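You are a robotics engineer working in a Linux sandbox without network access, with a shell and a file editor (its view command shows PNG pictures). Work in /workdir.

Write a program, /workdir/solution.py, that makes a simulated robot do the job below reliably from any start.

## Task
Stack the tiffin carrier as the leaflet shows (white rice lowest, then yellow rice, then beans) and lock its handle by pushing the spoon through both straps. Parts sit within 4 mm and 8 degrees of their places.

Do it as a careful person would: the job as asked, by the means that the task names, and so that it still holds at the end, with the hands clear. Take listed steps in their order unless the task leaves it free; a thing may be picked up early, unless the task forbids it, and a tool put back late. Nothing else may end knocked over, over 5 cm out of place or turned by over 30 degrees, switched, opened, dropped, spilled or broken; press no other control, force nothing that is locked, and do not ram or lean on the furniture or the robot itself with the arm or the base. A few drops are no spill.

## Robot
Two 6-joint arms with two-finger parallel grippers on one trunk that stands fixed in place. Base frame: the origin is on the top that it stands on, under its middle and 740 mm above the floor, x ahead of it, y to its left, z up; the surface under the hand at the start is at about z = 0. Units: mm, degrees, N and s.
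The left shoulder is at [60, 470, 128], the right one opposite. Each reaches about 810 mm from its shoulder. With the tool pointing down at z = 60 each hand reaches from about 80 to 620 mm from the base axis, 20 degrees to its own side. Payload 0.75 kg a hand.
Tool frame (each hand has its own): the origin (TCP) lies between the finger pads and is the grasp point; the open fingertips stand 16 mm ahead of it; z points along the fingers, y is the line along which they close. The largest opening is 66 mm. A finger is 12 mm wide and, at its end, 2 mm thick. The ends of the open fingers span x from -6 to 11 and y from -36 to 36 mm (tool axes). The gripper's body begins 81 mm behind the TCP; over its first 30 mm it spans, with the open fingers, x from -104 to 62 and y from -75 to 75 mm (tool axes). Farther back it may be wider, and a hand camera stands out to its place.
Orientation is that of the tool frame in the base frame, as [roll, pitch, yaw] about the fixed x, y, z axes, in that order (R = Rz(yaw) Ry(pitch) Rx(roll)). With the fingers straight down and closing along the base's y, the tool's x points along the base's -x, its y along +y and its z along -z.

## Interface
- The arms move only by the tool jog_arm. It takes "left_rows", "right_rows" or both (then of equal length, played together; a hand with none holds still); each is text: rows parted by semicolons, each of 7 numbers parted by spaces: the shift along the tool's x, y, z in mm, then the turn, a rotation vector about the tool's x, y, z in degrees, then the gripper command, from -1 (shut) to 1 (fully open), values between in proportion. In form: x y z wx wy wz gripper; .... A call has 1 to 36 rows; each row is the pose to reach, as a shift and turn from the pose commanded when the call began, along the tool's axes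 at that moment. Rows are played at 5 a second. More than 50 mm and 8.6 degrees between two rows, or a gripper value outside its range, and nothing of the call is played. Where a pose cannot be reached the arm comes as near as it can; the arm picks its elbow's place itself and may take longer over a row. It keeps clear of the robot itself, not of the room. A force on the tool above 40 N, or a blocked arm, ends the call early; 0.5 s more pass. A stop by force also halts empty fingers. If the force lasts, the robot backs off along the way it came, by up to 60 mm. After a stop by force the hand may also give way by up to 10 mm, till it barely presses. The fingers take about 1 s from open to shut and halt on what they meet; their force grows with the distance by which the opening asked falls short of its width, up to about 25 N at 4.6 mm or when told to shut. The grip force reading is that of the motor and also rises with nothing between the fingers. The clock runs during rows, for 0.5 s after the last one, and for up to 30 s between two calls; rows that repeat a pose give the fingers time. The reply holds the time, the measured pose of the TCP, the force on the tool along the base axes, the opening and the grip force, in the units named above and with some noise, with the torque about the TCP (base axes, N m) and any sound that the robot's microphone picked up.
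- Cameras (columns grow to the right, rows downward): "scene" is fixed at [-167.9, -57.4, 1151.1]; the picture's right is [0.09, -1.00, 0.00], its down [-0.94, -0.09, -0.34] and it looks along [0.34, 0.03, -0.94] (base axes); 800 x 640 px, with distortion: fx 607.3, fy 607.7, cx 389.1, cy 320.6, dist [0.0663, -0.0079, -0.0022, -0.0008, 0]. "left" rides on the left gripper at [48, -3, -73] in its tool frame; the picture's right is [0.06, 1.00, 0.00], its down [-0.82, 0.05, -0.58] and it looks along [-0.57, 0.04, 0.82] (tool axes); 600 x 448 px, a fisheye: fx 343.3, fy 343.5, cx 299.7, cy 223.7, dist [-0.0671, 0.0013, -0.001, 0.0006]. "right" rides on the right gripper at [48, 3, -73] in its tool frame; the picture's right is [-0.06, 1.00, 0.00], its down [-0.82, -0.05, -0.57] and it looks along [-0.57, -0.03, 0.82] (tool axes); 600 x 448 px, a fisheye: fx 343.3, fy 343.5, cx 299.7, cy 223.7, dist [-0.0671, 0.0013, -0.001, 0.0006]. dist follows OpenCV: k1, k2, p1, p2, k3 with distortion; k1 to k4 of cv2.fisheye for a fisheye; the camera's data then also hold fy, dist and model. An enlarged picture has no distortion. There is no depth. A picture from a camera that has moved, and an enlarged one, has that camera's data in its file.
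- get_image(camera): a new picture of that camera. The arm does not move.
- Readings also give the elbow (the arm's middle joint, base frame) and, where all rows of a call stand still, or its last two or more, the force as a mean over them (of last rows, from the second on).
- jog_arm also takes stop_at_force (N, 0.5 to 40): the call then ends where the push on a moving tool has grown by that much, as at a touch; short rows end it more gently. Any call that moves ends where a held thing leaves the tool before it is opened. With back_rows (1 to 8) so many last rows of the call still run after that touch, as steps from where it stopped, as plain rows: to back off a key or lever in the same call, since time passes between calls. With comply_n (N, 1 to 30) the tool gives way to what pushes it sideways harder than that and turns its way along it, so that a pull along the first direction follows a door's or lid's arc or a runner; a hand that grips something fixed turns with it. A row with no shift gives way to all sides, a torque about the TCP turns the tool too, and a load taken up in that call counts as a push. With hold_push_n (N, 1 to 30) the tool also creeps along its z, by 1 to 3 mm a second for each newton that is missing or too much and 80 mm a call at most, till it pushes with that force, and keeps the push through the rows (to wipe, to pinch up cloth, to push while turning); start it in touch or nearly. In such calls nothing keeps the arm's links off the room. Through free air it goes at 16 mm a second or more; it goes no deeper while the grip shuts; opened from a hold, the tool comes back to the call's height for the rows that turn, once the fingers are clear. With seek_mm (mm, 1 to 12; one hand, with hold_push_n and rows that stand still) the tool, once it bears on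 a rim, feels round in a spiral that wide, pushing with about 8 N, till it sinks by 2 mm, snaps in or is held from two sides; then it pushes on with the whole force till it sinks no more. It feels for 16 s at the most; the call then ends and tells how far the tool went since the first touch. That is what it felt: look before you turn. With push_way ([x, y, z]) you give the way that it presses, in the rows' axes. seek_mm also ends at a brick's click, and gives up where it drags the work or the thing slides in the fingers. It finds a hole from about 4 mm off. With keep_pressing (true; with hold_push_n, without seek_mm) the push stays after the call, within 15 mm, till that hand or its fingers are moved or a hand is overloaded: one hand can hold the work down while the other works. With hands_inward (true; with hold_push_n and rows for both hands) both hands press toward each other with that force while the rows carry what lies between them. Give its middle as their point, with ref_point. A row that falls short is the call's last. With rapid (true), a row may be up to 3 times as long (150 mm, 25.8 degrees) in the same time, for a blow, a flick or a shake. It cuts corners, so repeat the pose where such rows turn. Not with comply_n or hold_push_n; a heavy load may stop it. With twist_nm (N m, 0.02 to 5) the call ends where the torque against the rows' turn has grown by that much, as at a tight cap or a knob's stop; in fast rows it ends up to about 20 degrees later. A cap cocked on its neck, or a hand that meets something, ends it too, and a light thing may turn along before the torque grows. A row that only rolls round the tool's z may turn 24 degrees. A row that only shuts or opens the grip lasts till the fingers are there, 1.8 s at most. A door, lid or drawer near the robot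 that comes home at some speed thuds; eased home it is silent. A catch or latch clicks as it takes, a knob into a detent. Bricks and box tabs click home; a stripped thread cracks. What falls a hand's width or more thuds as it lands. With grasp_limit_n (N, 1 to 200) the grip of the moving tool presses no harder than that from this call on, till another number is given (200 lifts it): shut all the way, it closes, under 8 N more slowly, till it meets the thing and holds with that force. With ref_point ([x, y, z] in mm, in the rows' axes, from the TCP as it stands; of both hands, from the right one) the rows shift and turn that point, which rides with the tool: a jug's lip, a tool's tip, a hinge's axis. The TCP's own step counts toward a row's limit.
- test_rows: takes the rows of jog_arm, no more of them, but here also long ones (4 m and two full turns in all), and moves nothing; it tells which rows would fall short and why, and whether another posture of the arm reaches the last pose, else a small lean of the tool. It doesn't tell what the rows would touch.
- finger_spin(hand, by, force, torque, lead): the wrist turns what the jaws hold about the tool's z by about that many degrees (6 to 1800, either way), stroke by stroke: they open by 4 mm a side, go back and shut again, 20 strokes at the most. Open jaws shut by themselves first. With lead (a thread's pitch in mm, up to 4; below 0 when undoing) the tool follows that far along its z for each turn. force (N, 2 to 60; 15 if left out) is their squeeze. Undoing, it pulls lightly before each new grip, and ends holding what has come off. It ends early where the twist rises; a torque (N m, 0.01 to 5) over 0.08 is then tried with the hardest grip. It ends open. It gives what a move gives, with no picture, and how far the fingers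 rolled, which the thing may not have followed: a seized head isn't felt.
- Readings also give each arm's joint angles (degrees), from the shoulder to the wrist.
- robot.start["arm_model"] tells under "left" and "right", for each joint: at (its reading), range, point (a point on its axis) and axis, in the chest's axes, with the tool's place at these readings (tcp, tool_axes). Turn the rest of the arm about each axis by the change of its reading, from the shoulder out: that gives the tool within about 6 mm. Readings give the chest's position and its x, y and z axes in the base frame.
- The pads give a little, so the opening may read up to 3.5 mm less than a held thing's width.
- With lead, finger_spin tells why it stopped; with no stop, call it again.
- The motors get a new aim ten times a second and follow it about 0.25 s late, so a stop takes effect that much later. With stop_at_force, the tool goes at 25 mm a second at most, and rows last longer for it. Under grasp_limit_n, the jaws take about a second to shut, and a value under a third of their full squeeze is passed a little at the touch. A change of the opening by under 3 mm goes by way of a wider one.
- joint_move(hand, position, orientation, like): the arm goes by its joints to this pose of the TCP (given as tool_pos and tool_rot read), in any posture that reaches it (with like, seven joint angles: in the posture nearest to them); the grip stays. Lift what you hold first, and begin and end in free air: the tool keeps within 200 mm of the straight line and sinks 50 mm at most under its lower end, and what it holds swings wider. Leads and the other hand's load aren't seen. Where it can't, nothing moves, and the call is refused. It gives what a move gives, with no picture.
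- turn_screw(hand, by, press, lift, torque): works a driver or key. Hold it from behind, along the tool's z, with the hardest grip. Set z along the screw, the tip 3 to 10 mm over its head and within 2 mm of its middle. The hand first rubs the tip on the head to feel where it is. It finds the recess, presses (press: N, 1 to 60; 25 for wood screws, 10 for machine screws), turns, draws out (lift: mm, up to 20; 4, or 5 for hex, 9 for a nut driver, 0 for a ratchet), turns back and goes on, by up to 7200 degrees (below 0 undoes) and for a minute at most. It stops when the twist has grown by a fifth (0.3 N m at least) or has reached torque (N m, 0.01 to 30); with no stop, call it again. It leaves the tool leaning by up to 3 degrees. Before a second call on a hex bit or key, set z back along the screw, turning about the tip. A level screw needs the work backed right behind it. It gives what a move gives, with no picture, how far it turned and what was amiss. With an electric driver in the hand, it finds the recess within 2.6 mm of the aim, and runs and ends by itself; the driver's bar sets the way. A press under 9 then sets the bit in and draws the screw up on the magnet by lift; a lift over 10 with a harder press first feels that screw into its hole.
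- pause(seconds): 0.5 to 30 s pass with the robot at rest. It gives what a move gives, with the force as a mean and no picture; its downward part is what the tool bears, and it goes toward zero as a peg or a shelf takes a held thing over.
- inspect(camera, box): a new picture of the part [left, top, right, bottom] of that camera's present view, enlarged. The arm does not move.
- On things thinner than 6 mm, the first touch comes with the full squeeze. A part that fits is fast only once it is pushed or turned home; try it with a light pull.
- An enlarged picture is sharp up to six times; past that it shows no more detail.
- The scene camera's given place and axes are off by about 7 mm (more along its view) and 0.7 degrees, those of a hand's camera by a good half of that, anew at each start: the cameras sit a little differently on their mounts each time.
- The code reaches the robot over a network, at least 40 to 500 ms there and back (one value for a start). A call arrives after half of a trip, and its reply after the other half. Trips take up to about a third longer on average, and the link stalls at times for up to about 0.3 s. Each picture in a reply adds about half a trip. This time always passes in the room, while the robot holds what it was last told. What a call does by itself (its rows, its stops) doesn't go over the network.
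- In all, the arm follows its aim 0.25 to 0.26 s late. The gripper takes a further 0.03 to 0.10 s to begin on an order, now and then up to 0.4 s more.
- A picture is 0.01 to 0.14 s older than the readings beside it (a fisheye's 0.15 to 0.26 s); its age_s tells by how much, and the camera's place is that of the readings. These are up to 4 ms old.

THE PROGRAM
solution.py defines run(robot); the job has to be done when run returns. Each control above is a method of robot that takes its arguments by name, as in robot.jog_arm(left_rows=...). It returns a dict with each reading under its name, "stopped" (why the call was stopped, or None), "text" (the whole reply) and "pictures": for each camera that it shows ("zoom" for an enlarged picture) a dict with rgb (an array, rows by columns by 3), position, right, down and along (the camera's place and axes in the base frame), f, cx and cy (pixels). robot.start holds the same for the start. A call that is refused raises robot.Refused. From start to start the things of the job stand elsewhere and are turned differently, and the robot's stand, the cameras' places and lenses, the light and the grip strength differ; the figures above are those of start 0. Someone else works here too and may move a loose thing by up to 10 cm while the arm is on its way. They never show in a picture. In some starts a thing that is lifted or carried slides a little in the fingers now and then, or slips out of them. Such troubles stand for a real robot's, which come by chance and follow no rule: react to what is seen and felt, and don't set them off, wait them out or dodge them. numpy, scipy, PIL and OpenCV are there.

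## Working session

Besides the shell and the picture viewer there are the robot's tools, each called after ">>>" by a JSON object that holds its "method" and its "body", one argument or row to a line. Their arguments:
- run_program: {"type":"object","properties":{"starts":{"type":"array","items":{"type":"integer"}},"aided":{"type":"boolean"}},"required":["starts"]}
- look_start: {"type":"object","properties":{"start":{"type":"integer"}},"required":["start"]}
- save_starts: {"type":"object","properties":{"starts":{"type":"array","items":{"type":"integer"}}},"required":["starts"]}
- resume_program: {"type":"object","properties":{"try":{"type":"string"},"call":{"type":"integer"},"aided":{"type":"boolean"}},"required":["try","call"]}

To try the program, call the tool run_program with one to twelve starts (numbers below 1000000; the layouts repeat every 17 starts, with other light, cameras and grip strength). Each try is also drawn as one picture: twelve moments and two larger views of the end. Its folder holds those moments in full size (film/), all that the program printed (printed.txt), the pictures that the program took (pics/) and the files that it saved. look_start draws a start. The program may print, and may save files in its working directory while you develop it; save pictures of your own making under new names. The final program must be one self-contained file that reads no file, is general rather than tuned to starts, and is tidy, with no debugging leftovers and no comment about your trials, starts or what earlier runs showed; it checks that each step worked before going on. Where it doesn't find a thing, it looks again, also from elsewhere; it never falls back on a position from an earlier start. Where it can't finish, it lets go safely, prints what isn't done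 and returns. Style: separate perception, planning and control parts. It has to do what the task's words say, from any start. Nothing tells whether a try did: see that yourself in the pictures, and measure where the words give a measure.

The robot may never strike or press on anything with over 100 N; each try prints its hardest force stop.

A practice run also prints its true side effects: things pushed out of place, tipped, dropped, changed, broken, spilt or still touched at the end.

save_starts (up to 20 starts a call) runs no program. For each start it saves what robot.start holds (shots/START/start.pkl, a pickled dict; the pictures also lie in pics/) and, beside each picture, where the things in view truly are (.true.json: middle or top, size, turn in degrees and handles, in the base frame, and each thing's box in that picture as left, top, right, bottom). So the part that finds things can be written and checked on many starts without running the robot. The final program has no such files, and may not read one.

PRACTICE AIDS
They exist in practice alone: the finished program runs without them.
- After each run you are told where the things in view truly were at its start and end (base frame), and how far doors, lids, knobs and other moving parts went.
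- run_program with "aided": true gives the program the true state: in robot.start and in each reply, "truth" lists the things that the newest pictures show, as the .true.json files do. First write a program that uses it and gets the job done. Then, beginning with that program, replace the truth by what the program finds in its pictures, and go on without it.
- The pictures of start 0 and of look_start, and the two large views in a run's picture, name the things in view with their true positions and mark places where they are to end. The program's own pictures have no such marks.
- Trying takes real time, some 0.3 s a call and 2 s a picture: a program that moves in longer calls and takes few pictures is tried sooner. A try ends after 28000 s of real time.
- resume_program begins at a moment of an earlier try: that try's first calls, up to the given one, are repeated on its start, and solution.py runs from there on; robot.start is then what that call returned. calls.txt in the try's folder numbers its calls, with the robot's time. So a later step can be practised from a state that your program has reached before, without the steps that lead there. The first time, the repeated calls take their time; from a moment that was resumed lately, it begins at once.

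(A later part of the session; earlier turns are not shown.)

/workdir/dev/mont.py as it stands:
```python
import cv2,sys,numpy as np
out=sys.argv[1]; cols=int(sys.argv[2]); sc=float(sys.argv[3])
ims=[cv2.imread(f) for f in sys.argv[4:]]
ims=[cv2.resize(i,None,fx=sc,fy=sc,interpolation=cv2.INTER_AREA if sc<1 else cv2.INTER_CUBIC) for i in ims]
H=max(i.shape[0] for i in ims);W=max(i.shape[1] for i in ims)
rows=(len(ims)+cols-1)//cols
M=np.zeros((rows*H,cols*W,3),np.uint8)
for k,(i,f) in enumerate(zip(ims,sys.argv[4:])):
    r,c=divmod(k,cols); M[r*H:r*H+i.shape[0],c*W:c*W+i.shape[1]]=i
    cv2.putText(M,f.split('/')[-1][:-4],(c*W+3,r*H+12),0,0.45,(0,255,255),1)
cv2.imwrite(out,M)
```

```bash
cd /workdir/runs/017_start48; L=$(grep -n "== plan spoon" log.txt | head -1 | cut -d: -f1); tail -n +$L log.txt | grep -v "wide\| fit " | cut -c1-220 | head -120
```

```text
[376   644] == plan spoon right cost 13.2 tilt 4 at [19.7  0.  -5. ] last False [ 170.  -100.     4.8]
[376   644] == pick spoon
[376   644] == park  left
[377   652]  move l 22 want[ 30.75 -19.94  19.23  -0.09   1.26 -60.38] miss[-0.11 -0.32 -0.03 -0.27 -0.2  -0.96] xyz[-1.  -1.2  2.1] sag[ 0.12 -1.07 -0.37 -0.32 -0.23 -0.18] F[ 5. -4.  4.] w66.2
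[378   657]  move l 22 want[ 30.86 -19.62  19.26   0.18   1.45 -59.42] miss[ 0.16 -0.28 -0.29 -0.01  0.36 -0.03] xyz[-1.5  0.6  2.6] sag[ 0.37 -0.77 -0.33 -0.11 -0.05  0.07] F[ 4. -0.  4.] w66.2
[379   661]  move r 16 want[ -2.88 -41.5   52.2  -50.35   2.22  12.52] miss[-0.61 -1.42  0.73  0.71  0.19  0.37] xyz[-3.4 -2.   0.9] sag[-0.4  -1.32  0.11  0.57  0.3  -0.38] F[2. 4. 2.] w47.5
[381   664]  move r  6 want[  1.8    6.63   5.6   -0.47 -12.04  -0.73] miss[ 0.03  0.78  0.09 -0.32 -0.33 -0.64] xyz[ 0.3 -0.9 -2.9] sag[ 0.13  0.03 -0.36 -0.3   0.01 -0.06] F[ 1. -0.  2.] w47.5
[382   664] == close_on spoon
[383   665]  move r  4 want[ 0.86  3.79  3.1   0.61 -7.51  0.68] miss[ 0.14 -0.55 -0.13 -0.06  0.34  0.62] xyz[0.2 0.6 2.2] sag[ 0.05 -0.99 -0.38 -0.09  0.4   0.58] F[ 2. -1.  2.] w47.5
[385   668]  jaws right 0 -> 7.1
[385   668] == withdraw spoon
[386   670]  move r  9 want[ 0.   -6.58 -5.25 -0.67 11.79  1.16] miss[ 0.82 -1.08  0.35 -0.37  0.73  1.36] xyz[-4.  -1.3  1.6] sag[ 0.05 -0.99 -0.38 -0.09  0.4   0.58] F[-0.  0. -4.] w7.1
[387   670] == set_down spoon
[388   676]  move r 23 want[ 19.72  29.31 -31.42  -4.72   1.33  85.81] miss[-0.54  0.72 -0.02  0.05 -0.22 -0.59] xyz[ 2.9 -1.1 -4.1] sag[-0.66 -0.02 -0.73  0.15 -0.24 -0.59] F[-2. -5. -2.] w7.1
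[389   679]  move r  8 want[15.54  9.13 -2.06 -0.11 -7.56  0.7 ] miss[-0.35 -0.05  0.29  0.1  -0.29 -0.21] xyz[ 1.7 -1.2 -0.9] sag[-0.   -0.78 -0.75  0.09  0.06 -0.05] F[-2. -6.  0.] w7.1
[391   681]  move r  5 want[ 0.38  2.78  1.52 -0.1  -4.12  0.28] miss[ 0.23 -0.24 -0.49  0.06  0.33 -0.02] xyz[-0.9  2.9  3.7] sag[ 0.41 -0.79 -0.99 -0.02  0.44  0.23] F[1. 1. 1.] w7.1
[392   683]  move r  8 want[-0.23  1.92  1.33 -0.09 -2.84  0.06] miss[ 0.12 -0.42 -0.05 -0.19  0.46  0.52] xyz[-0.3 -0.3  2.9] sag[ 0.05 -0.99 -0.38 -0.09  0.4   0.58] F[-1.  2.  8.] w7.1
[392   683] == release spoon 75.0
[393   685]  jaws right 48 -> 47.0
[394   689]  move r 15 want[ 0.28 -8.06 -5.49  0.26 13.56 -0.18] miss[-0.06 -0.19  0.33 -0.03  0.59  0.43] xyz[-0.6 -3.8 -0.4] sag[ 0.05 -0.99 -0.38 -0.09  0.4   0.58] F[ 0.  0. -3.] w48.7
[395   689] == plan spoon left cost 14.4 tilt 24 at [80.6 -0.  -4.7] last True [287.4  78.7 171.4]
[395   689] == pick spoon
[395   689] == park  right
[396   700]  move r 21 want[-73.27 -27.46 -13.6    1.5   41.96 -15.61] miss[ 0.5  -0.66 -0.24 -0.09  0.23  0.2 ] xyz[-2.4  1.7  3.8] sag[ 0.17 -0.85 -0.73 -0.13 -0.05  0.28] F[ 1.  1. -4.] w66.2
[397   706]  move l 23 want[ -61.11   44.76  -58.5   -17.93   -5.56 -141.55] miss[ 0.07  1.52 -1.26  0.25  0.19 -0.11] xyz[ 4.3 -4.7 -6.5] sag[-0.01 -0.18 -0.36 -0.02 -0.52 -0.04] F[-4.  9. -6.] w48.0
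[398   710]  move l 15 want[-15.07  19.63  17.4   -1.99 -35.61  12.12] miss[-0.01 -0.61  1.22 -0.15 -0.49 -0.38] xyz[-1.   2.5 -0.6] sag[-0.05 -1.72  0.9  -0.29 -0.71 -0.1 ] F[0. 0. 2.] w48.0
[400   712]  move l  6 want[-0.74  6.98 -4.82  0.29 -3.99 -1.3 ] miss[ 0.15  0.07  0.07 -0.04  0.13  0.52] xyz[ 1.3  1.  -1.3] sag[-0.05 -1.19 -0.18 -0.21 -0.39  0.31] F[-2. 10.  1.] w48.0
[401   712] == close_on spoon
[402   714]  move l  4 want[-0.95  4.24 -3.56  0.29 -1.5  -1.27] miss[-0.04 -0.53  1.3   0.09 -1.23  0.09] xyz[ 0.4  0.6 -1.1] sag[-0.17 -1.41  0.08 -0.16 -0.91 -0.25] F[-2. 10.  1.] w48.0
[404   716]  jaws left 0 -> 27.5
[404   716] == withdraw spoon
[405   719]  move l  9 want[ 0.   -2.17 -4.14  1.11  5.97 -2.32] miss[-0.14  0.78  0.21  0.4  -0.42 -0.44] xyz[ -0.3   0.6 -10. ] sag[-0.17 -1.41  0.08 -0.16 -0.91 -0.25] F[ 0. -2. -4.] w27.5
[406   719] == insert spoon
[406   719] == line_up spoon
[406   719] == TROUBLE the left hand cannot put the spoon down as it holds it
[406   719] == recover spoon
[406   719] == withdraw spoon
[406   719] == set_down spoon
[407   720]  move l  2 want[ 0.06 -1.73  3.16 -1.15 -1.35  2.83] miss[-0.05 -0.28  0.51 -0.19 -0.65 -0.  ] xyz[-0.6 -0.7  0.8] sag[ 0.01 -2.33  0.25 -0.58 -0.85  0.2 ] F[  2. -14.  -2.] w27.5
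[409   723]  move l  6 want[-0.    1.46  2.09 -0.36 -3.    1.34] miss[ 0.14 -0.83  0.13 -0.21 -0.19  0.22] xyz[ 1.4 -1.4  8.7] sag[ 0.07 -2.18  0.04 -0.42 -0.52  0.24] F[-1.  3.  1.] w27.5
[410   726]  move l 10 want[-0.14  1.73  0.86 -0.18 -1.59  0.53] miss[ 0.05 -0.41  0.49 -0.39 -1.21  0.09] xyz[ 0.9 -2.7  3.2] sag[-0.17 -1.41  0.08 -0.16 -0.91 -0.25] F[-2.  8.  4.] w27.5
[410   726] == release spoon 75.0
[411   727]  jaws left 48 -> 47.9
[412   731]  move l 16 want[  2.27 -10.67   7.09  -0.06   4.13   1.01] miss[-0.18  0.39  0.54  0.03 -0.99 -0.15] xyz[-1.1 -0.8 -6.6] sag[-0.17 -1.41  0.08 -0.16 -0.91 -0.25] F[  2. -12.  -1.] w48.3
[413   731] == plan spoon right cost 13.2 tilt 12 at [19.2  0.  -4.9] last False [ 170.  -100.     4.8]
[413   731] == pick spoon
[413   731] == park  left
[414   742]  move l 15 want[ 15.   -20.62 -18.98   2.59  37.7  -12.63] miss[ 0.41 -0.36  0.18 -0.24 -0.38 -0.01] xyz[2.4 1.3 2.8] sag[ 0.06 -1.9  -0.25 -0.22 -0.25 -0.1 ] F[-1. -1. -3.] w65.8
[415   748]  move l 23 want[ 60.42 -43.54  57.54  17.52   7.61 141.82] miss[ 0.08 -1.05 -0.46 -0.17 -0.18 -0.35] xyz[-1.7 -0.3  6.6] sag[-0.16 -1.5  -0.51 -0.02 -0.14 -0.23] F[ 4. -1.  4.] w65.8
[416   753]  move r 21 want[ 75.33  22.23  22.46  -2.85 -53.2   17.37] miss[-0.44  0.64  0.07  0.2   0.03  0.32] xyz[ 1.9 -1.6 -4.3] sag[-0.39  0.1  -0.28  0.14 -0.17 -0.18] F[1. 1. 2.] w48.1
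[418   755]  move r  6 want[ 0.65  5.31  2.41 -0.47 -8.7   1.72] miss[ 0.02  0.3  -0.02  0.07 -0.15 -0.11] xyz[-0.3  0.3 -1.7] sag[ 0.07 -0.6  -0.37  0.02 -0.13 -0.2 ] F[2. 2. 2.] w48.1
[419   755] == close_on spoon
[420   757]  move r  4 want[ 0.1   3.87  0.83 -0.75 -4.72  1.02] miss[ 0.02  0.18 -0.46  0.38  0.36 -0.49] xyz[-0.5  1.7  0.7] sag[ 0.15 -1.   -0.41 -0.13  0.21  0.19] F[1. 0. 2.] w48.1
[422   759]  jaws right 0 -> 7.0
[422   759] == withdraw spoon
[423   762]  move r  9 want[ 0.   -5.23 -3.05  0.66  8.26 -0.9 ] miss[ 0.11 -0.1   0.36 -0.04  0.02  0.18] xyz[-1.1 -2.  -1.2] sag[ 0.15 -1.   -0.41 -0.13  0.21  0.19] F[ 1. -0. -4.] w7.0
[424   762] == set_down spoon
[425   766]  move r 17 want[ -6.74   0.3   -4.61  10.98   6.   -58.33] miss[ 0.2  -0.04 -0.06  0.29  0.12  0.02] xyz[-2.   0.7  0.6] sag[ 0.11 -0.97 -0.77 -0.13  0.24  0.23] F[-2. -3. -0.] w7.0
[426   771]  move r 17 want[ -3.59   3.5   -9.94   3.06  13.58 -48.87] miss[ 0.1   0.05 -0.14 -0.3   0.17  0.58] xyz[ 0.2 -0.1  0.2] sag[ 0.01 -0.96 -0.73 -0.29  0.04  0.38] F[-2. -6. -1.] w7.0
[427   773]  move r  5 want[-0.1   4.3   4.72  1.21 -8.95 -2.51] miss[ 0.14 -0.02 -0.48 -0.39 -0.27  0.41] xyz[1.8 3.3 2.1] sag[-0.04 -1.03 -0.61  0.07 -0.16 -0.13] F[0. 2. 2.] w7.0
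[429   775]  move r  6 want[-0.17  2.64  2.27  0.98 -4.02 -1.51] miss[ 0.01 -0.2   0.45  0.18 -0.62 -0.41] xyz[-0.4 -0.3 -0.6] sag[-0.16 -1.1  -0.03  0.3   0.08 -0.42] F[-1.  0.  2.] w7.0
[430   777]  move r  6 want[-0.01  1.82  0.34  0.22 -1.75 -0.24] miss[-0.04 -0.27 -0.32  0.08  0.49 -0.07] xyz[0.3 1.  3.2] sag[ 0.15 -1.   -0.41 -0.13  0.21  0.19] F[-1. -2.  8.] w7.0
[430   777] == release spoon 75.0
[431   779]  jaws right 48 -> 45.8
[432   783]  move r 16 want[-1.97 -7.36 -5.71 -1.67 13.14  1.19] miss[ 0.19  0.17  0.19 -0.33  0.14  0.29] xyz[-1.  -1.6 -2.2] sag[ 0.15 -1.   -0.41 -0.13  0.21  0.19] F[-0.  0. -4.] w47.5
[433   783] == plan spoon left cost 14.8 tilt 24 at [80.6 -0.  -4.7] last True [286.9  78.4 171.4]
[433   783] == pick spoon
[433   783] == park  right
[434   794]  move r 19 want[-32.8  -15.97  -4.74  -5.61  20.03  46.55] miss[-0.06 -0.57  0.24 -0.21 -0.08 -0.1 ] xyz[-0.7 -1.7  1.9] sag[-0.   -1.36 -0.37  0.08 -0.07  0.03] F[-0.  0. -4.] w65.9
[435   798]  move r 19 want[-31.1  -14.6   -4.74  -5.12  19.1   44.33] miss[-0.15 -0.53  0.08  0.32 -0.25 -0.1 ] xyz[-0.9  0.5  1.7] sag[ 0.07 -0.74 -0.61  0.2  -0.12  0.16] F[ 0.  0. -3.] w65.9
[436   804]  move l 24 want[-33.71  22.51 -28.89  10.32  -1.19  66.74] miss[-0.05  0.77 -0.08 -0.01 -0.22 -0.28] xyz[ 3.1 -2.4 -4.4] sag[-0.34 -0.11 -0.54  0.01 -0.2  -0.24] F[-3.  1. -3.] w48.1
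[437   810]  move l 24 want[-34.4   22.23 -29.45  10.56  -1.    68.47] miss[-0.19  0.24 -0.11  0.02  0.16 -0.08] xyz[-1.2 -1.2 -1.6] sag[-0.27 -0.88 -0.47  0.02 -0.01  0.  ] F[-3.  9. -7.] w48.1
[438   814]  move l 15 want[-14.81  21.95  14.36   1.11 -34.25 -13.04] miss[ 0.   -0.43  0.66  0.03 -0.23 -0.17] xyz[-0.2  1.4  0.8] sag[-0.07 -1.11 -0.36  0.   -0.18  0.08] F[1. 0. 2.] w48.1
[440   816]  move l  7 want[ 1.91  6.23 -3.24  1.28 -3.44 -1.74] miss[-0.12  0.56 -0.45  0.23  0.16  0.11] xyz[-0.4 -0.7 -3.2] sag[-0.16 -0.77 -0.85  0.18 -0.09  0.06] F[-1. 11.  0.] w48.1
[441   816] == close_on spoon
[442   818]  move l  4 want[ 1.12  3.15 -1.82  0.1  -1.95 -0.07] miss[-0.05 -0.3   0.49  0.16 -0.33 -0.23] xyz[-0.3  0.2  0.7] sag[-0.09 -1.38 -0.2   0.28 -0.43 -0.44] F[-2. 11.  0.] w48.1
[444   820]  jaws left 0 -> 27.4
[444   820] == withdraw spoon
[445   823]  move l  9 want[ 0.   -2.08 -4.29 -1.05  5.9   2.64] miss[ 0.02  1.01 -1.25 -0.17  0.59  0.09] xyz[ 0.1 -1.2 -4.1] sag[-0.09 -1.38 -0.2   0.28 -0.43 -0.44] F[ 1. -6. -3.] w27.4
[446   823] == insert spoon
[446   823] == line_up spoon
[446   823] == post_watcher spoon
[447   830]  move r 26 want[ 36.49  14.6   10.96  53.77 -45.1  -79.22] miss[ 0.14  0.58  0.45 -0.19 -0.45  0.14] xyz[ 0.8  0.6 -7.2] sag[ 0.25 -0.12 -0.11  0.07 -0.28  0.15] F[1. 1. 3.] w65.9
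[449   830] == TROUBLE the left arm finds no free way
[449   830] == park  right
[450   844]  move r 26 want[-36.71 -14.69 -10.66 -53.7   45.34  79.91] miss[ 0.01 -0.81  0.24  0.2   0.41  0.62] xyz[-4.5  0.7  2. ] sag[ 0.1  -0.85 -0.44  0.21  0.05  0.2 ] F[-1.  0. -4.] w65.9
[451   851]  move l 24 want[ 18.88 -29.76  -4.78  -4.43  32.09  18.31] miss[-0.09  0.13 -0.03  0.41 -0.01 -0.78] xyz[ 0.7 -0.1 -0.6] sag[-0.2  -1.88  0.88  0.52 -0.72 -0.78] F[-1. -1. -4.] w27.4
[452   855]  move l 17 want[30.09 -0.13  0.03 -0.41  0.01  0.78] miss[ 0.06 -1.43  0.98  0.05 -0.5  -0.18] xyz[-3.5  3.   7.3] sag[ 0.08 -1.94  0.84  0.25 -0.86 -0.27] F[ 0. -1.  2.] w27.4
[453   860]  move l 18 want[-15.06  27.41 -13.04  -0.43 -12.82  -3.88] miss[ 0.25  1.55 -1.29 -0.01  0.45 -0.15] xyz[ 3.2  0.5 -9.2] sag[ 0.09 -0.49 -0.17  0.25 -0.4  -0.19] F[-5.  7. -2.] w27.4
[453   860] == post_watcher spoon
[454   866]  move r 24 want[ 53.13  13.57  15.97  45.38 -69.74 -59.66] miss[-0.08  0.99  0.01 -0.12 -0.03 -0.02] xyz[ 1.9  1.1 -7.8] sag[ 0.02  0.05 -0.19  0.01 -0.41  0.01] F[ 2. -0.  3.] w65.9
[457   866]   WATCH spoon est c[-187.5    0.7  150. ] rpy[ 0.1 -3.2  1.4] z153.0 tip[ 86.4  -5.5 -29.5] true c[183.3  -5.6 151. ] yaw-1 tilt5 F[273.4  79. ][270.0, 77.0]t0
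[457   866] == pierce spoon 57.5
[457   866] == mount_ledge spoon
[457   866] == TROUBLE the left arm does not reach
[457   866] == recover spoon
[457   866] == withdraw spoon
[457   866] == set_down spoon
[457   866] == TROUBLE the left arm finds no free way
[457   866] == park  right
[458   884]  move r 24 want[-53.01 -13.8  -15.91 -45.66  69.31  59.86] miss[ 0.26 -0.7   0.26 -0.15 -0.25  0.8 ] xyz[-1.9  0.5  1.5] sag[ 0.14 -1.03 -0.21 -0.32 -0.38  0.52] F[ 0.  1. -2.] w65.9
[459   889]  move l 18 want[ 15.   -28.43  13.63   0.41  14.11   4.48] miss[-0.17 -0.59  0.48  0.03  0.28  0.61] xyz[-3.6  0.5  2.1] sag[ 0.08 -2.32  1.37  0.2  -0.82 -0.02] F[ 9. -6.  6.] w27.4
[460   893]  move l 17 want[-29.83   0.59  -0.48  -0.03  -0.28  -0.61] miss[ 0.23 -0.34  0.51 -0.2  -0.37 -0.22] xyz[0.9 1.1 0.3] sag[ 0.2  -1.93  0.86  0.   -0.85 -0.36] F[ 0. -0.  0.] w27.4
[461   899]  move l 25 want[-18.74  32.36   0.53   0.48 -28.62 -13.73] miss[ 0.07 -0.46  1.43  0.15 -0.25  0.21] xyz[ 0.5  3.8 -3.2] sag[-0.06 -1.69  0.33  0.12 -0.35 -0.01] F[-1.  8. -0.] w27.4
[463   901]  move l  5 want[  1.47   8.21 -13.42  -5.52   8.09   3.15] miss[-0.3  -0.29  0.    0.18 -0.18 -0.46] xyz[-2.4 -1.8  3.4] sag[-0.23 -1.51 -0.69  0.14 -0.2  -0.3 ] F[-3. 13. -0.] w27.4
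[464   904]  move l  8 want[ 0.3   0.27  2.7  -0.08 -2.45 -0.13] miss[-0.27 -0.01 -0.13  0.19 -0.47 -0.45] xyz[-1.8 -2.7  1.3] sag[-0.09 -1.38 -0.2   0.28 -0.43 -0.44] F[  1. -11.   7.] w27.4
[464   904] == release spoon 75.0
[465   905]  jaws left 48 -> 48.3
[466   909]  move l 16 want[-1.57 -6.15 -1.72  0.05  8.03  0.18] miss[ 0.    0.4   0.49  0.37 -0.43 -0.27] xyz[ 1.2  0.5 -6.6] sag[-0.09 -1.38 -0.2   0.28 -0.43 -0.44] F[ 1. -6. -2.] w48.3
[467   909] == plan spoon left cost 16.1 tilt 24 at [80.6 -0.  -4.7] last True [286.2  78.4 171.8]
[467   909] == pick spoon
[467   909] == park  right
[468   916]  move l  4 want[ -3.88 -12.79  26.01   9.72 -18.88  -8.49] miss[-0.1  -0.49  0.59 -0.03 -0.27 -0.1 ] xyz[-1.4  0.7  1.7] sag[-0.18 -2.11 -0.02  0.09 -0.34 -0.34] F[  2. -12.   0.] w48.3
[470   919]  move l  7 want[ 1.59  5.61 -1.78  0.69 -4.05 -0.06] miss[-0.22 -0.81  0.6   0.11 -0.45 -0.4 ] xyz[-2.2 -0.9  5.6] sag[-0.2  -1.82 -0.19  0.46 -0.41 -0.42] F[-2. 11.  0.] w48.3
[471   919] == close_on spoon
[472   921]  move l  5 want[ 1.13  4.42 -2.66  0.22 -1.54  0.49] miss[-0.26  0.37 -0.61  0.61  0.16 -0.38] xyz[-0.7 -1.9  0.3] sag[-0.06 -1.13 -0.48  0.62 -0.23 -0.26] F[-2. 11.  0.] w48.3
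[474   922]  move l  2 want[0.   0.   0.   0.24 0.5  0.  ] miss[-0.02 -0.07  0.21  0.08 -0.34 -0.01] xyz[-0.2 -0.5 -0.1] sag[ 0.11 -1.53  0.28  0.25 -0.49 -0.05] F[-0.  2.  1.] w48.3
[476   924]  jaws left 0 -> 27.2
[476   924] == withdraw spoon
[477   927]  move l  9 want[ 0.   -2.15 -4.17 -1.08  5.84  2.66] miss[ 0.09  0.53  0.56 -0.06 -0.47  0.38] xyz[ 0.3  1.3 -8.9] sag[ 0.11 -1.53  0.28  0.25 -0.49 -0.05] F[ 0. -5. -3.] w27.2
```

```bash
cd /workdir/runs/017_start48; L=$(grep -n "== plan spoon" log.txt | head -1 | cut -d: -f1); tail -n +$L log.txt | grep -v "wide\| fit " | cut -c1-220 | tail -n +121 | grep -v "move r" | head -70; grep -n "TROUBLE" log.txt | head -5
```

```text
[478   927] == insert spoon
[478   927] == line_up spoon
[478   927] == post_watcher spoon
[482   942]  move l 15 want[ -0.   -37.98  32.76  -0.65   4.86   2.02] miss[-0.18 -0.47  0.32  0.44 -0.12 -0.36] xyz[-0.4  1.1  2.6] sag[-0.09 -1.92  0.07  0.54 -0.26 -0.62] F[ 0. -8.  1.] w27.2
[483   945]  move l 12 want[ 19.44   2.29 -17.02  -4.78  13.26  11.42] miss[-0.29 -0.51  0.79  0.36 -0.3  -0.33] xyz[-2.   0.9  0.2] sag[ 0.06 -1.42 -0.23  0.23 -0.2  -0.23] F[-3.  4. -4.] w27.2
[484   950]  move l 17 want[ 27.51  16.83 -13.69  -3.01  -5.25   7.57] miss[ 0.39  0.6  -1.42 -0.38  0.72  0.66] xyz[2.8 1.4 1.8] sag[ 0.34 -0.91 -1.02 -0.08  0.08  0.11] F[-9.  6. -3.] w27.2
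[485   952]  move l 10 want[-12.62  15.8  -20.33   3.01   6.68  -7.35] miss[ 0.06  0.19  0.11  0.11 -0.06 -0.34] xyz[ 0.8  0.6 -2.6] sag[-0.05 -1.5   0.41  0.33 -0.66 -0.55] F[-7.  9. -2.] w27.2
[488   952]   WATCH spoon est c[-179.2    2.8  163.3] rpy[ 0.3 -0.7 -0.1] z166.3 tip[79.6 -2.5 -7.8] true c[179.3  -4.7 163. ] yaw-1 tilt2 F[272.9  79.1][270.0, 77.0]t0
[488   952] == pierce spoon 57.5
[488   952] == mount_ledge spoon
[489   955]  move l  3 want[-0.04 -2.16  2.21 -0.59  0.33 -0.25] miss[-0.14 -0.08  1.32  0.45 -0.89 -0.31] xyz[ 0.3 -0.4 -5.8] sag[-0.18 -2.57  2.09  0.39 -1.59 -0.58] F[ 8. -9.  1.] w27.2
[489   955] == steer spoon
[491   955]   WATCH spoon est c[-171.6    0.7  168. ] rpy[ 0.7  0.1 -0.1] z171.0 tip[72.2 -0.3 -0.7] true c[171.2  -2.  167. ] yaw-1 tilt1 F[272.5  79.3][270.0, 77.0]t0
[492   957]  move l  2 want[ 0.    0.   -1.06  0.31  0.78  0.  ] miss[-0.07 -0.47  0.76  0.32 -1.17 -0.23] xyz[ 1.6 -1.3  1.8] sag[-0.06 -2.68  1.36  0.33 -1.54 -0.44] F[ 8. -8.  2.] w27.2
[494   957]   WATCH spoon est c[-173.5    1.6  175.1] rpy[ 0.3 -0.9 -0.2] z178.1 tip[74.  -1.   3.3] true c[174.2  -2.9 174. ] yaw-1 tilt2 F[272.4  79.3][270.0, 77.0]t0
[495   960]  move l  4 want[-0.43 -4.65  9.14 -0.59 -3.62 -1.9 ] miss[ 0.07 -1.52  2.98  0.05 -1.21 -0.32] xyz[-2.1  3.5 -1.1] sag[-0.04 -2.98  2.24  0.19 -1.3  -0.54] F[ 3. -2. -1.] w27.2
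[495   960] == steer spoon
[497   960]   WATCH spoon est c[-160.1   -3.4  171.5] rpy[ 0.3 -0.1  0.2] z174.5 tip[60.6  2.9  2.3] true c[160.    1.6 171. ] yaw-1 tilt2 F[272.3  79.3][270.0, 77.0]t0
[498   962]  move l  2 want[ 0.    0.    0.43 -0.74 -1.26  0.  ] miss[-0.06 -0.33 -0.32  0.35  0.16 -0.24] xyz[0.3 0.5 5.5] sag[-0.08 -1.82 -0.01  0.26 -0.67 -0.44] F[-3.  4. -4.] w27.2
[500   962]   WATCH spoon est c[-160.9    0.2  174.5] rpy[-0.9 -0.7 -0.1] z177.5 tip[61.4  0.   3.7] true c[161.2  -2.4 174. ] yaw-1 tilt3 F[272.3  79.3][270.0, 77.0]t0
[501   964]  move l  2 want[ 0.    0.    0.97  0.   -0.48 -0.26] miss[-0.07 -0.24  0.84 -0.02 -0.92 -0.32] xyz[ 0.1 -1.3 -1.7] sag[-0.08 -1.74  0.86  0.11 -1.19 -0.41] F[ 7. -8.  2.] w27.2
[503   964]   WATCH spoon est c[-160.8    1.   168.2] rpy[-0.9 -0.3 -0.1] z171.2 tip[61.3 -0.7 -1.6] true c[160.2  -3.4 168. ] yaw-1 tilt3 F[272.3  79.3][270.0, 77.0]t0
[504   966]  move l  2 want[ 0.34  0.    0.   -0.65  0.25  0.  ] miss[-0.15 -0.5   0.78  0.13 -0.01 -0.27] xyz[-2.2  0.8  0.5] sag[-0.05 -1.82  0.72  0.31 -0.71 -0.35] F[-5.  4. -4.] w27.2
[506   966]   WATCH spoon est c[-158.3   -1.2  170. ] rpy[-1.   1.2  0.3] z173.0 tip[58.8  0.5  4.4] true c[158.1  -1.5 170. ] yaw0 tilt3 F[272.3  79.3][270.0, 77.0]t0
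[507   968]  move l  2 want[-0.45  0.    0.    1.46 -0.89  0.  ] miss[ 0.24 -0.26  0.94  0.29 -1.08 -0.25] xyz[ 3.1  1.6 -1.7] sag[ 0.02 -1.68  0.7   0.39 -1.19 -0.31] F[ 2. -2.  0.] w27.2
[509   968]   WATCH spoon est c[-164.3    1.1  168.8] rpy[-0.8 -0.8 -0.3] z171.8 tip[64.8 -0.1 -2.3] true c[164.2  -2.3 168. ] yaw-1 tilt3 F[272.2  79.3][270.0, 77.0]t0
[510   970]  move l  2 want[ 0.    0.    0.   -0.46  0.83  0.  ] miss[-0.14 -0.3   0.33  0.05  0.23 -0.19] xyz[-2.   0.4  0.9] sag[-0.25 -1.77  0.51  0.27 -0.64 -0.31] F[-5.  5. -3.] w27.2
[512   970]   WATCH spoon est c[-159.5    0.4  170.3] rpy[-0.6  0.4 -0.1] z173.3 tip[60.  -0.1  2.3] true c[159.1  -1.4 169. ] yaw0 tilt2 F[272.2  79.4][270.0, 77.0]t0
[513   972]  move l  1 want[-0.03  0.84 -1.49  0.68  0.79  0.2 ] miss[-0.05  0.46 -0.62  0.28 -0.   -0.  ] xyz[ 1.5 -1.  -0.7] sag[-0.16 -1.73  0.75  0.4  -1.19 -0.3 ] F[-9. 10. -4.] w27.2
[515   972]   WATCH spoon est c[-163.8    0.9  168.7] rpy[ 0.1 -0.2 -0.1] z171.7 tip[64.2 -0.7 -0.9] true c[163.2  -2.3 168. ] yaw0 tilt2 F[272.2  79.4][270.0, 77.0]t0
[515   972] == steer spoon
[517   972]   WATCH spoon est c[-163.7    1.   168.3] rpy[ 0.  -0.4  0. ] z171.3 tip[64.1 -1.  -2. ] true c[163.2  -2.3 168. ] yaw0 tilt2 F[272.2  79.4][270.0, 77.0]t0
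[518   975]  move l  2 want[ 0.    0.    0.   -0.25  0.83  0.  ] miss[-0.08 -0.28  1.04  0.26 -1.12 -0.27] xyz[ 0.8 -1.  -2. ] sag[-0.16 -2.44  1.89  0.32 -1.5  -0.55] F[ 4. -4.  2.] w27.2
[520   975]   WATCH spoon est c[-161.9    0.5  167. ] rpy[ 0.3  0.4 -0. ] z170.0 tip[62.4 -0.5 -1. ] true c[162.1  -1.3 166. ] yaw0 tilt2 F[272.2  79.3][270.0, 77.0]t0
[521   977]  move l  2 want[-0.26  0.   -0.38  0.71  0.58  0.  ] miss[ 0.01  0.02 -0.4   0.05  0.6  -0.25] xyz[-0.6  1.1  1.7] sag[-0.13 -2.45  1.48  0.23 -0.79 -0.55] F[-6.  7. -3.] w27.2
[523   977]   WATCH spoon est c[-160.8   -0.4  171.1] rpy[1.  0.3 0.2] z174.1 tip[61.3 -0.2  2.8] true c[161.1  -0.4 170. ] yaw0 tilt1 F[272.1  79.4][270.0, 77.0]t0
[524   979]  move l  2 want[ 0.    0.    0.48  0.   -0.51  0.  ] miss[-0.09 -0.35  1.64  0.23 -0.99 -0.29] xyz[-0.5  0.2 -5.1] sag[-0.2  -2.74  2.47  0.33 -1.79 -0.55] F[ 2. -2.  2.] w27.2
[526   979]   WATCH spoon est c[-160.9   -0.   165.8] rpy[ 1.3  1.  -0.2] z168.8 tip[61.5  0.6 -0.4] true c[161.1  -0.4 165. ] yaw0 tilt1 F[272.   79.4][270.0, 77.0]t0
[527   981]  move l  2 want[-0.38  0.   -0.57  1.02  0.27  0.  ] miss[-0.11 -0.24  0.38  0.18  0.14 -0.24] xyz[-1.4  0.7  0.3] sag[-0.18 -2.78  1.69  0.29 -1.33 -0.58] F[-6.  6. -4.] w27.2
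[529   981]   WATCH spoon est c[-160.2   -0.1  169.5] rpy[ 1.9  0.6 -0.1] z172.5 tip[60.7  0.3  2.2] true c[160.1  -0.4 169. ] yaw0 tilt1 F[272.   79.5][270.0, 77.0]t0
[530   983]  move l  2 want[-0.28  0.    0.    0.89 -0.31  0.  ] miss[ 0.09 -0.46  1.05 -0.01 -1.46 -0.15] xyz[ 2.  -1.1 -0.2] sag[-0.13 -2.78  1.84  0.31 -1.79 -0.54] F[ 1.  1. -1.] w27.2
[532   983]   WATCH spoon est c[-163.6    1.6  169.4] rpy[ 1.7 -0.7 -0.5] z172.4 tip[64.1 -0.2 -1.5] true c[163.2  -2.3 168. ] yaw-1 tilt1 F[271.9  79.5][270.0, 77.0]t0
[533   986]  move l  6 want[-0.55 -5.95 10.85 -1.15 -4.98 -3.01] miss[-0.16 -1.32  2.69  0.23 -1.26 -0.66] xyz[-3.3  2.2 -1.7] sag[-0.25 -2.78  1.77  0.47 -0.98 -0.67] F[  9. -10.   1.] w27.2
[535   986]   WATCH spoon est c[-142.7   -2.2  168.6] rpy[0.1 0.7 0. ] z171.6 tip[43.2  2.1  1.4] true c[143.1   1.  168. ] yaw0 tilt2 F[272.   79.4][270.0, 77.0]t0
[535   986] == advance spoon -47.0
[536   989]  move l  8 want[-2.65 -5.46  9.38  1.44 -3.45 -3.9 ] miss[ 0.05 -0.07 -0.17  0.22  0.16 -0.02] xyz[0.9 0.9 1.8] sag[-0.07 -1.68 -0.41  0.39 -0.04 -0.3 ] F[ 7. -9.  2.] w27.2
[538   989]   WATCH spoon est c[-115.9   -0.5  170.4] rpy[-0.  -0.4  0.3] z173.4 tip[16.4 -0.2  0.7] true c[116.1  -0.9 169. ] yaw0 tilt3 F[272.   79.5][270.0, 77.0]t0
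[539   992]  move l  7 want[-2.4  -4.22  7.28  0.48 -2.   -2.97] miss[ 0.09 -0.08  0.44  0.4  -0.57 -0.51] xyz[ 1.7  0.9 -1. ] sag[-0.17 -1.77  0.16  0.4  -0.49 -0.59] F[ 7. -8.  2.] w27.2
[541   992]   WATCH spoon est c[-89.3  -0.6 168. ] rpy[-0.2 -0.1  0.2] z171.0 tip[-10.2   0.3  -1.1] true c[ 98.9   4.5 119. ] yaw7 tilt49 F[272.1  79.4][270.0, 77.0]t0
[542   994] STOPPED time: 994.2
left_tool_pos: [427.8, 66.4, 184.3]
left_tool_rot: [-177.2, -25.9, -8.1]
left_wrist_force: [-1.9, 3.7, -1.8]
left_ft_torque: [-0.04, -0.11, 0.01]
left_grip_width: 0.2
left_gripper_force: 19.1
left_joint angles: [55.1, 26.9, 0.0, 63.9, -21.5, 74.0, -129.2]
left_elbow: [165.5, 315.7, 371.5]
right_tool_pos: [291.1, -123.0, 258.1]
right_tool_rot: [172.4, 53.4, -93.2]
right_wrist_force: [-1.6, -0.2, -0.3]
right_ft_torque: [-0.01, -0.05, -0.06]
right_grip_width: 65.9
right_gripper_force: 0.1
right_joint angles: [36.9, -8.1, 0.0, 109.1, 54.0, 59.0, -74.8]
right_elbow: [73.2, -463.6, 433.3
[543   995] == TROUBLE the left arm was stopped: stopped in row 1 (left hand): the held thing left the tool; the commanded pose is now the measured one
[543   995] == recover spoon
[543   995] == release spoon 24.0
[544   997]  jaws left 48 -> 48.1
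148:[100   153] == TROUBLE the white rice and the frame are not both to be seen
189:[127   218] == TROUBLE the left arm finds no free way
889:[406   719] == TROUBLE the left hand cannot put the spoon down as it holds it
955:[449   830] == TROUBLE the left arm finds no free way
981:[457   866] == TROUBLE the left arm does not reach
```

```bash
cd /workdir/runs/017_start16; L=$(grep -n "== plan spoon" log.txt | head -1 | cut -d: -f1); tail -n +$L log.txt | grep -v "wide\| fit " | cut -c1-200 | head -90
```

```text
[308   670] == plan spoon right cost 0.2 tilt 20 at [77.6  0.  -4.8] last True [395.2  -6.9 171.7]
[308   670] == pick spoon
[308   670] == park  left
[309   676]  move l 22 want[ 47.51 -48.17  42.84  16.14  29.25 107.19] miss[ 0.22 -0.85 -0.53 -0.57  0.09 -0.25] xyz[-1.9 -1.   6.1] sag[ 0.1  -0.9  -1.12 -0.25  0.2   0.1 ] F[ 3. -2.  2.] w66.0
[310   680]  move r 14 want[ -1.57 -43.1   76.69 -21.67 -34.82   8.59] miss[-0.03 -0.88 -0.18 -0.06  0.26  0.73] xyz[0.4 0.1 5. ] sag[-0.12 -1.22 -0.39  0.23  0.11  0.28] F[4. 2. 2.] w47.7
[312   684]  move r  7 want[  3.25   7.94   3.16   2.55 -10.8   -2.35] miss[-0.16  0.39  0.47  0.18 -0.45 -0.03] xyz[-1.1 -1.6 -3.9] sag[-0.22 -0.26 -0.14  0.39 -0.23 -0.42] F[-1. -1.  1.] w47.7
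[313   684] == close_on spoon
[314   686]  move r  4 want[ 1.66  4.55  0.74  2.42 -5.73 -2.08] miss[-0.33 -0.09 -0.31  0.09  0.3  -0.42] xyz[ 2.1 -0.1  1.8] sag[-0.2  -0.66 -0.59  0.22  0.12 -0.47] F[1. 0. 3.] w47.7
[316   690]  jaws right 0 -> 27.4
[316   690] == withdraw spoon
[317   693]  move r  9 want[-0.   -6.13 -3.91 -4.71  9.14  6.29] miss[ 0.1  -0.23  0.02 -0.36  0.33  0.1 ] xyz[-1.1 -0.7  0.7] sag[-0.2  -0.66 -0.59  0.22  0.12 -0.47] F[-0.  0. -4.] w27.4
[318   693] == insert spoon
[318   693] == line_up spoon
[318   693] == post_watcher spoon
[319   699]  move l 20 want[-72.62  12.82  16.96  49.32 -65.65 -64.7 ] miss[ 0.02  0.81 -0.29 -0.45  0.15  0.6 ] xyz[ 0.4 -2.  -4.9] sag[-0.17  0.01 -0.69  0.07 -0.    0.19] F[-0. -0.  2.] w66.0
[322   705]  move r 11 want[  5.2  -14.42  -1.25   5.06  -7.48  24.8 ] miss[-0.52 -0.05  0.45  0.03 -0.06 -0.48] xyz[ 0.7 -3.1 -2.8] sag[-0.37 -0.19 -0.48  0.27 -0.17 -0.34] F[-0. -1. -2.] w16.3
[325   705] == TROUBLE the spoon and the frame are not both to be seen
[325   705] == recover spoon
[325   705] == withdraw spoon
[325   705] == set_down spoon
[326   710] STOPPED time: 710.1
left_tool_pos: [277.7, 85.5, 241.5]
left_tool_rot: [179.1, 53.0, 142.6]
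left_wrist_force: [-0.4, 0.2, -1.1]
left_ft_torque: [-0.06, -0.03, 0.11]
left_grip_width: 66.0
left_gripper_force: 0.1
left_joint angles: [73.0, -8.9, 0.0, 112.7, -47.8, 40.1, 63.7]
left_elbow: [61.4, 459.3, 435.6]
right_tool_pos: [284.2, -239.1, 174.5]
right_tool_rot: [-177.6, 36.3, -114.6]
right_wrist_force: [0.0, 0.6, -0.9]
right_ft_torque: [0.12, -0.06, -0.05]
right_grip_width: 0.0
right_gripper_force: 17.4
right_joint angles: [37.2, -25.7, 0.0, 132.9, 21.7, 41.0, -39.9]
right_elbow: [-2.0, -518.3, 427.0]
r
[327   711] == TROUBLE the right arm was stopped: stopped in row 1 (right hand): the held thing left the tool; the commanded pose is now the measured one
[327   711] == recover spoon
[327   711] == release spoon 24.0
[328   714]  jaws right 48 -> 47.7
[329   716]  move r  5 want[-2.03 -3.95 -0.91 -1.01  5.22  0.63] miss[-0.2  -0.64  0.19 -0.07  0.55 -0.53] xyz[-2.1 -2.1  1.1] sag[-0.2  -0.66 -0.59  0.22  0.12 -0.47] F[-0. -1. -4.] w47.7
[330   718]  move r  2 want[ 0.   -0.61 -2.52 -1.28  2.83  1.85] miss[ 0.04 -0.14  0.31 -0.07 -0.54  0.16] xyz[ 0.4 -0.3 -0.6] sag[-0.01 -0.03 -0.78  0.26 -0.41  0.07] F[-0.  0. -4.] w47.7
[331   718] == identify None [ 324.2 -159.1]  spoon: n235 0.46 0.44 0.42 0.08
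[332   718] == identify None [ 324.2 -159.1]  spoon: n164 0.29 0.27 0.24 0.24
[332   718] == search  spoon
[332   718] == park  left
[333   726]  move l 20 want[ 72.3  -12.93 -16.21 -48.58  65.13  64.14] miss[-0.25 -0.68 -0.25  0.48  0.2  -0.85] xyz[-2.3  0.6  4. ] sag[-0.11 -0.96 -0.39  0.41 -0.18 -0.48] F[ 1. -0. -3.] w66.0
[334   731]  move r 19 want[  3.91  18.27 -34.73   1.55  22.07  85.73] miss[-0.13  0.72  0.13  0.05  0.31 -0.01] xyz[ 1.3  0.3 -6. ] sag[ 0.01  0.13 -0.75  0.28  0.1  -0.03] F[-3. -3. -5.] w66.0
[335   736]  move r 19 want[  4.15  18.07 -35.84   1.54  22.37  88.15] miss[-0.03  0.21 -0.32 -0.1   0.08  0.12] xyz[1.1 0.2 0.1] sag[ 0.06 -0.67 -0.91  0.02 -0.13  0.05] F[-6. -6. -7.] w66.0
[337   736] == identify spoon [ 200. -125.]  spoon: n207 0.72
[338   736] == plan spoon right cost 0.6 tilt 0 at [79.  0. -5.] last True [394.6  -7.  171.7]
[338   736] == pick spoon
[338   736] == park  left
[339   744]  move r 18 want[ 15.88  -4.72  32.7  -14.92 -14.79 -64.26] miss[ 0.06  0.28 -0.45 -0.23  0.15  0.11] xyz[1.1 1.1 0.4] sag[ 0.01 -0.64 -0.88  0.16 -0.04 -0.03] F[3. 6. 2.] w47.8
[340   749]  move r 18 want[ 13.69  -4.37  28.76 -12.69 -12.96 -55.76] miss[-0.03 -0.47  0.21 -0.09 -0.27 -0.57] xyz[ 0.4 -0.2  1.5] sag[ 0.07 -0.89 -0.35  0.11 -0.04 -0.31] F[ 2.  5. -1.] w47.8
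[342   752]  move r  7 want[-0.1   4.99  5.15  0.12 -9.29  0.91] miss[-0.03  0.41 -0.23  0.16  0.38 -0.03] xyz[-0.4 -0.2 -1.2] sag[ 0.05 -0.42 -0.46  0.07  0.24  0.17] F[-0.  1.  2.] w47.8
[343   752] == close_on spoon
[344   755]  move r  4 want[-0.05  2.97  2.96 -0.19 -6.69  0.08] miss[-0.1  -0.06  0.17 -0.36 -0.23  0.24] xyz[ 1.3 -0.7 -0.3] sag[-0.01 -0.84 -0.06 -0.12 -0.22  0.17] F[ 0. -0.  3.] w47.8
[346   758]  jaws right 0 -> 0.0
[347   761]  jaws right 48 -> 47.4
[348   764]  move r 10 want[-0.15 -8.45 -6.87 -0.14 15.32  0.09] miss[-0.13 -0.28  0.74 -0.06 -0.16  0.2 ] xyz[-0.3 -3.7 -2. ] sag[-0.01 -0.84 -0.06 -0.12 -0.22  0.17] F[-0. -0. -4.] w48.0
[348   764] == TROUBLE the fingers missed the spoon
[348   764] == recover spoon
[349   768]  move r 12 want[  0.    -5.93 -16.39  -0.06  22.32   0.24] miss[-0.1  -0.19  0.22 -0.14 -0.22  0.33] xyz[ 0.8 -0.7 -0.1] sag[ 0.1  -0.59 -0.68 -0.08 -0.14  0.07] F[ 0. -0. -2.] w48.0
[349   768] == search  spoon
[349   768] == park  left
[350   772]  move r 17 want[ -5.     3.81 -16.95  12.01   0.65  60.15] miss[ 0.13  0.2   0.23 -0.08 -0.06 -0.13] xyz[-0.5  0.3 -2.6] sag[ 0.19 -0.43 -0.76  0.04 -0.02 -0.14] F[-2. -5. -3.] w66.2
[351   777]  move r 17 want[ -5.39   3.81 -18.06  12.71   0.74  63.42] miss[-0.08  0.07  0.28  0.18  0.04 -0.17] xyz[-0.1 -0.  -2. ] sag[ 0.03 -0.68 -0.81  0.08 -0.1   0.15] F[-3. -5. -5.] w66.2
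[353   777] == identify spoon [ 215. -135.]  spoon: n207 0.83
[353   777] == plan spoon right cost 2.1 tilt 20 at [77.6  0.  -4.8] last True [394.5  -7.6 171.7]
[353   777] == pick spoon
[353   777] == park  left
[354   784]  move r 17 want[  5.64  -9.47  38.14 -16.96 -24.49 -65.23] miss[-0.02  0.17 -0.57 -0.08  0.02  0.4 ] xyz[1.3 2.  2.6] sag[ 0.07 -0.51 -1.27 -0.03 -0.09  0.44] F[2. 5. 2.] w47.7
[355   789]  move r 17 want[  4.79  -8.17  32.77 -14.24 -20.7  -55.47] miss[ 0.23 -0.15 -0.06 -0.28 -0.04  0.3 ] xyz[-0.2  0.8  1.2] sag[ 0.09 -0.48 -0.46 -0.04 -0.08  0.06] F[3. 4. 0.] w47.7
[357   792]  move r  7 want[ -1.05  10.29   1.9   -1.24 -11.61   1.17] miss[-0.04  0.33  0.52 -0.27 -0.29  0.33] xyz[-0.5 -3.1 -3.9] sag[-0.21 -0.26 -0.24  0.2  -0.13 -0.26] F[-1.  0.  1.] w47.7
[358   792] == close_on spoon
[359   795]  move r  4 want[-0.46  5.9   0.13 -1.56 -6.74  1.42] miss[-0.02 -0.33 -0.08  0.28  1.01 -0.11] xyz[-0.6 -2.1  1. ] sag[-0.22 -0.58 -0.63  0.33  0.08 -0.41] F[ -7. -10.  13.] w48.1
[361   798]  move r  2 want[ 0.    0.51  0.   -0.71 -0.89  0.44] miss[-0.15 -0.58  0.19  0.64  0.58 -0.31] xyz[-0.7 -2.2  1.4] sag[-0.35 -0.22 -0.48  0.1  -1.02 -0.47] F[-10. -15.  30.] w47.8
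[363   800] STOPPED time: 800.1
left_tool_pos: [291.1, 468.7, 315.9]
left_tool_rot: [179.7, 1.6, -180.0]
left_wrist_force: [0.4, 0.3, -0.5]
left_ft_torque: [-0.02, 0.02, 0.07]
left_grip_width: 66.0
left_gripper_force: 0.0
left_joint angles: [0.6, -22.8, 0.0, 95.8, -0.4, 105.5, 0.5]
left_elbow: [-0.5, 474.8, 427.8]
right_tool_pos: [173.7, -204.4, 14.9]
```

```bash
cd /workdir/runs/017_start16; awk '/^\[31[6-9]|^\[32[0-5]/' log.txt | cut -c1-200; ls ov_3[12]*; cd /workdir; python dev/mont.py /tmp/m.png 3 0.7 runs/017_start16/ov_{315,318,321,323,324,325}.jpg
```

```text
[316   690]  jaws right 0 -> 27.4
[316   690] == withdraw spoon
[317   693]  move r  9 want[-0.   -6.13 -3.91 -4.71  9.14  6.29] miss[ 0.1  -0.23  0.02 -0.36  0.33  0.1 ] xyz[-1.1 -0.7  0.7] sag[-0.2  -0.66 -0.59  0.22  0.12 -0.47] F[-0.  0. -4.] w27.4
[318   693]    fit r spoon       q0.19 n159 d[-0.9  0.7  1.3 -0.  -2.   0.6] sd[1.3 1.4 1.8 1.6 1.6 1.5]
[318   693]    wide r spoon       q0.73 n 71 d[  6.7   0.6 -25.1   0.1 -19.2   1. ]
[318   693] == insert spoon
[318   693] == line_up spoon
[318   693] == post_watcher spoon
[319   699]  move l 20 want[-72.62  12.82  16.96  49.32 -65.65 -64.7 ] miss[ 0.02  0.81 -0.29 -0.45  0.15  0.6 ] xyz[ 0.4 -2.  -4.9] sag[-0.17  0.01 -0.69  0.07 -0.    0.19] F[-0. -0.  2.] w66.0
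[320   699]    fit l frame       q0.55 n245 d[-1.4  0.9 -0.3  0.   0.2 -0.2] sd[7.4 4.6 6.6 0.7 1.  0.9]
[320   699]    wide l frame       q0.55 n246 d[-1.5  0.7 -0.3  0.   0.2 -0.4]
[320   699]    fit l handle      q0.64 n370 d[-0.   0.1 -0.1  0.1 -0.  -0. ] sd[0.4 0.5 0.5 0.3 0.3 0.4]
[320   699]    wide l handle      q0.64 n371 d[-0.   0.1 -0.1  0.1 -0.  -0. ]
[321   699]    fit r spoon       q0.80 n 66 d[-0.1 -0.1 -1.1 -0.2 -0.9  0.1] sd[1.8 0.4 0.9 1.5 0.5 0.3]
[322   705]  move r 11 want[  5.2  -14.42  -1.25   5.06  -7.48  24.8 ] miss[-0.52 -0.05  0.45  0.03 -0.06 -0.48] xyz[ 0.7 -3.1 -2.8] sag[-0.37 -0.19 -0.48  0.27 -0.17 -0.34] F[-0. -1. -2.] w16.3
[323   705]    fit l frame       q0.58 n258 d[-0.2 -0.   0.1 -0.   0.  -0. ] sd[1.2 1.  0.9 0.2 0.2 0.3]
[323   705]    wide l frame       q0.58 n258 d[-0.2 -0.   0.1 -0.   0.  -0. ]
[323   705]    fit l handle      q0.63 n367 d[-0.   0.  -0.1  0.1 -0.  -0. ] sd[0.3 0.4 0.4 0.3 0.2 0.3]
[323   705]    wide l handle      q0.63 n368 d[-0.   0.  -0.1  0.1 -0.  -0.1]
[324   705]    fit l handle      q0.59 n371 d[-0.  -0.  -0.   0.  -0.  -0.1] sd[0.3 0.4 0.3 0.2 0.2 0.3]
[324   705]    wide l handle      q0.59 n372 d[-0.  -0.  -0.   0.1 -0.  -0.2]
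[324   705]    fit l frame       q0.47 n260 d[-0.  -0.2  0.   0.   0.   0. ] sd[0.5 0.6 0.3 0.2 0.1 0.3]
[324   705]    wide l frame       q0.46 n259 d[-0.1 -0.8 -0.  -0.2  0.  -0.1]
[324   705]    fit l spoon       q0.22 n145 d[-3.1  4.3 11.3  0.5  1.8 -0.7] sd[2.9 4.2 5.1 1.4 0.9 0.9]
[324   705]    wide l spoon       q0.26 n111 d[-0.8  2.  14.4  0.6  4.4 -0.2]
[325   705]    fit r spoon       q0.01 n 15 d[-0.  0.  0.  0.  0. -0.] sd[1.3 0.3 0.8 1.2 0.5 0.2]
[325   705]    wide r spoon       q0.01 n 15 d[-0.1  0.1  0.7  0.   0.5 -0.1]
[325   705]    fit r frame       q0.21 n 99 d[ -3.8 -12.3  -5.9   0.4   0.4  -1.4] sd[4.6 6.8 7.3 0.9 0.8 0.9]
[325   705]    wide r frame       q0.21 n108 d[ -4.  -12.1  -5.4   1.    0.1  -2.8]
[325   705]    fit r handle      q0.36 n142 d[-0.3  1.9 -2.1  0.1  0.2 -0.1] sd[2.7 6.3 7.3 0.9 0.8 0.9]
[325   705]    wide r handle      q0.28 n136 d[-0.   2.3 -2.2  0.   0.1 -0.7]
[325   705] == TROUBLE the spoon and the frame are not both to be seen
[325   705] == recover spoon
[325   705] == withdraw spoon
[325   705] == set_down spoon
ov_311.jpg
ov_313.jpg
ov_315.jpg
ov_318.jpg
ov_320.jpg
ov_321.jpg
ov_323.jpg
ov_324.jpg
ov_325.jpg
```

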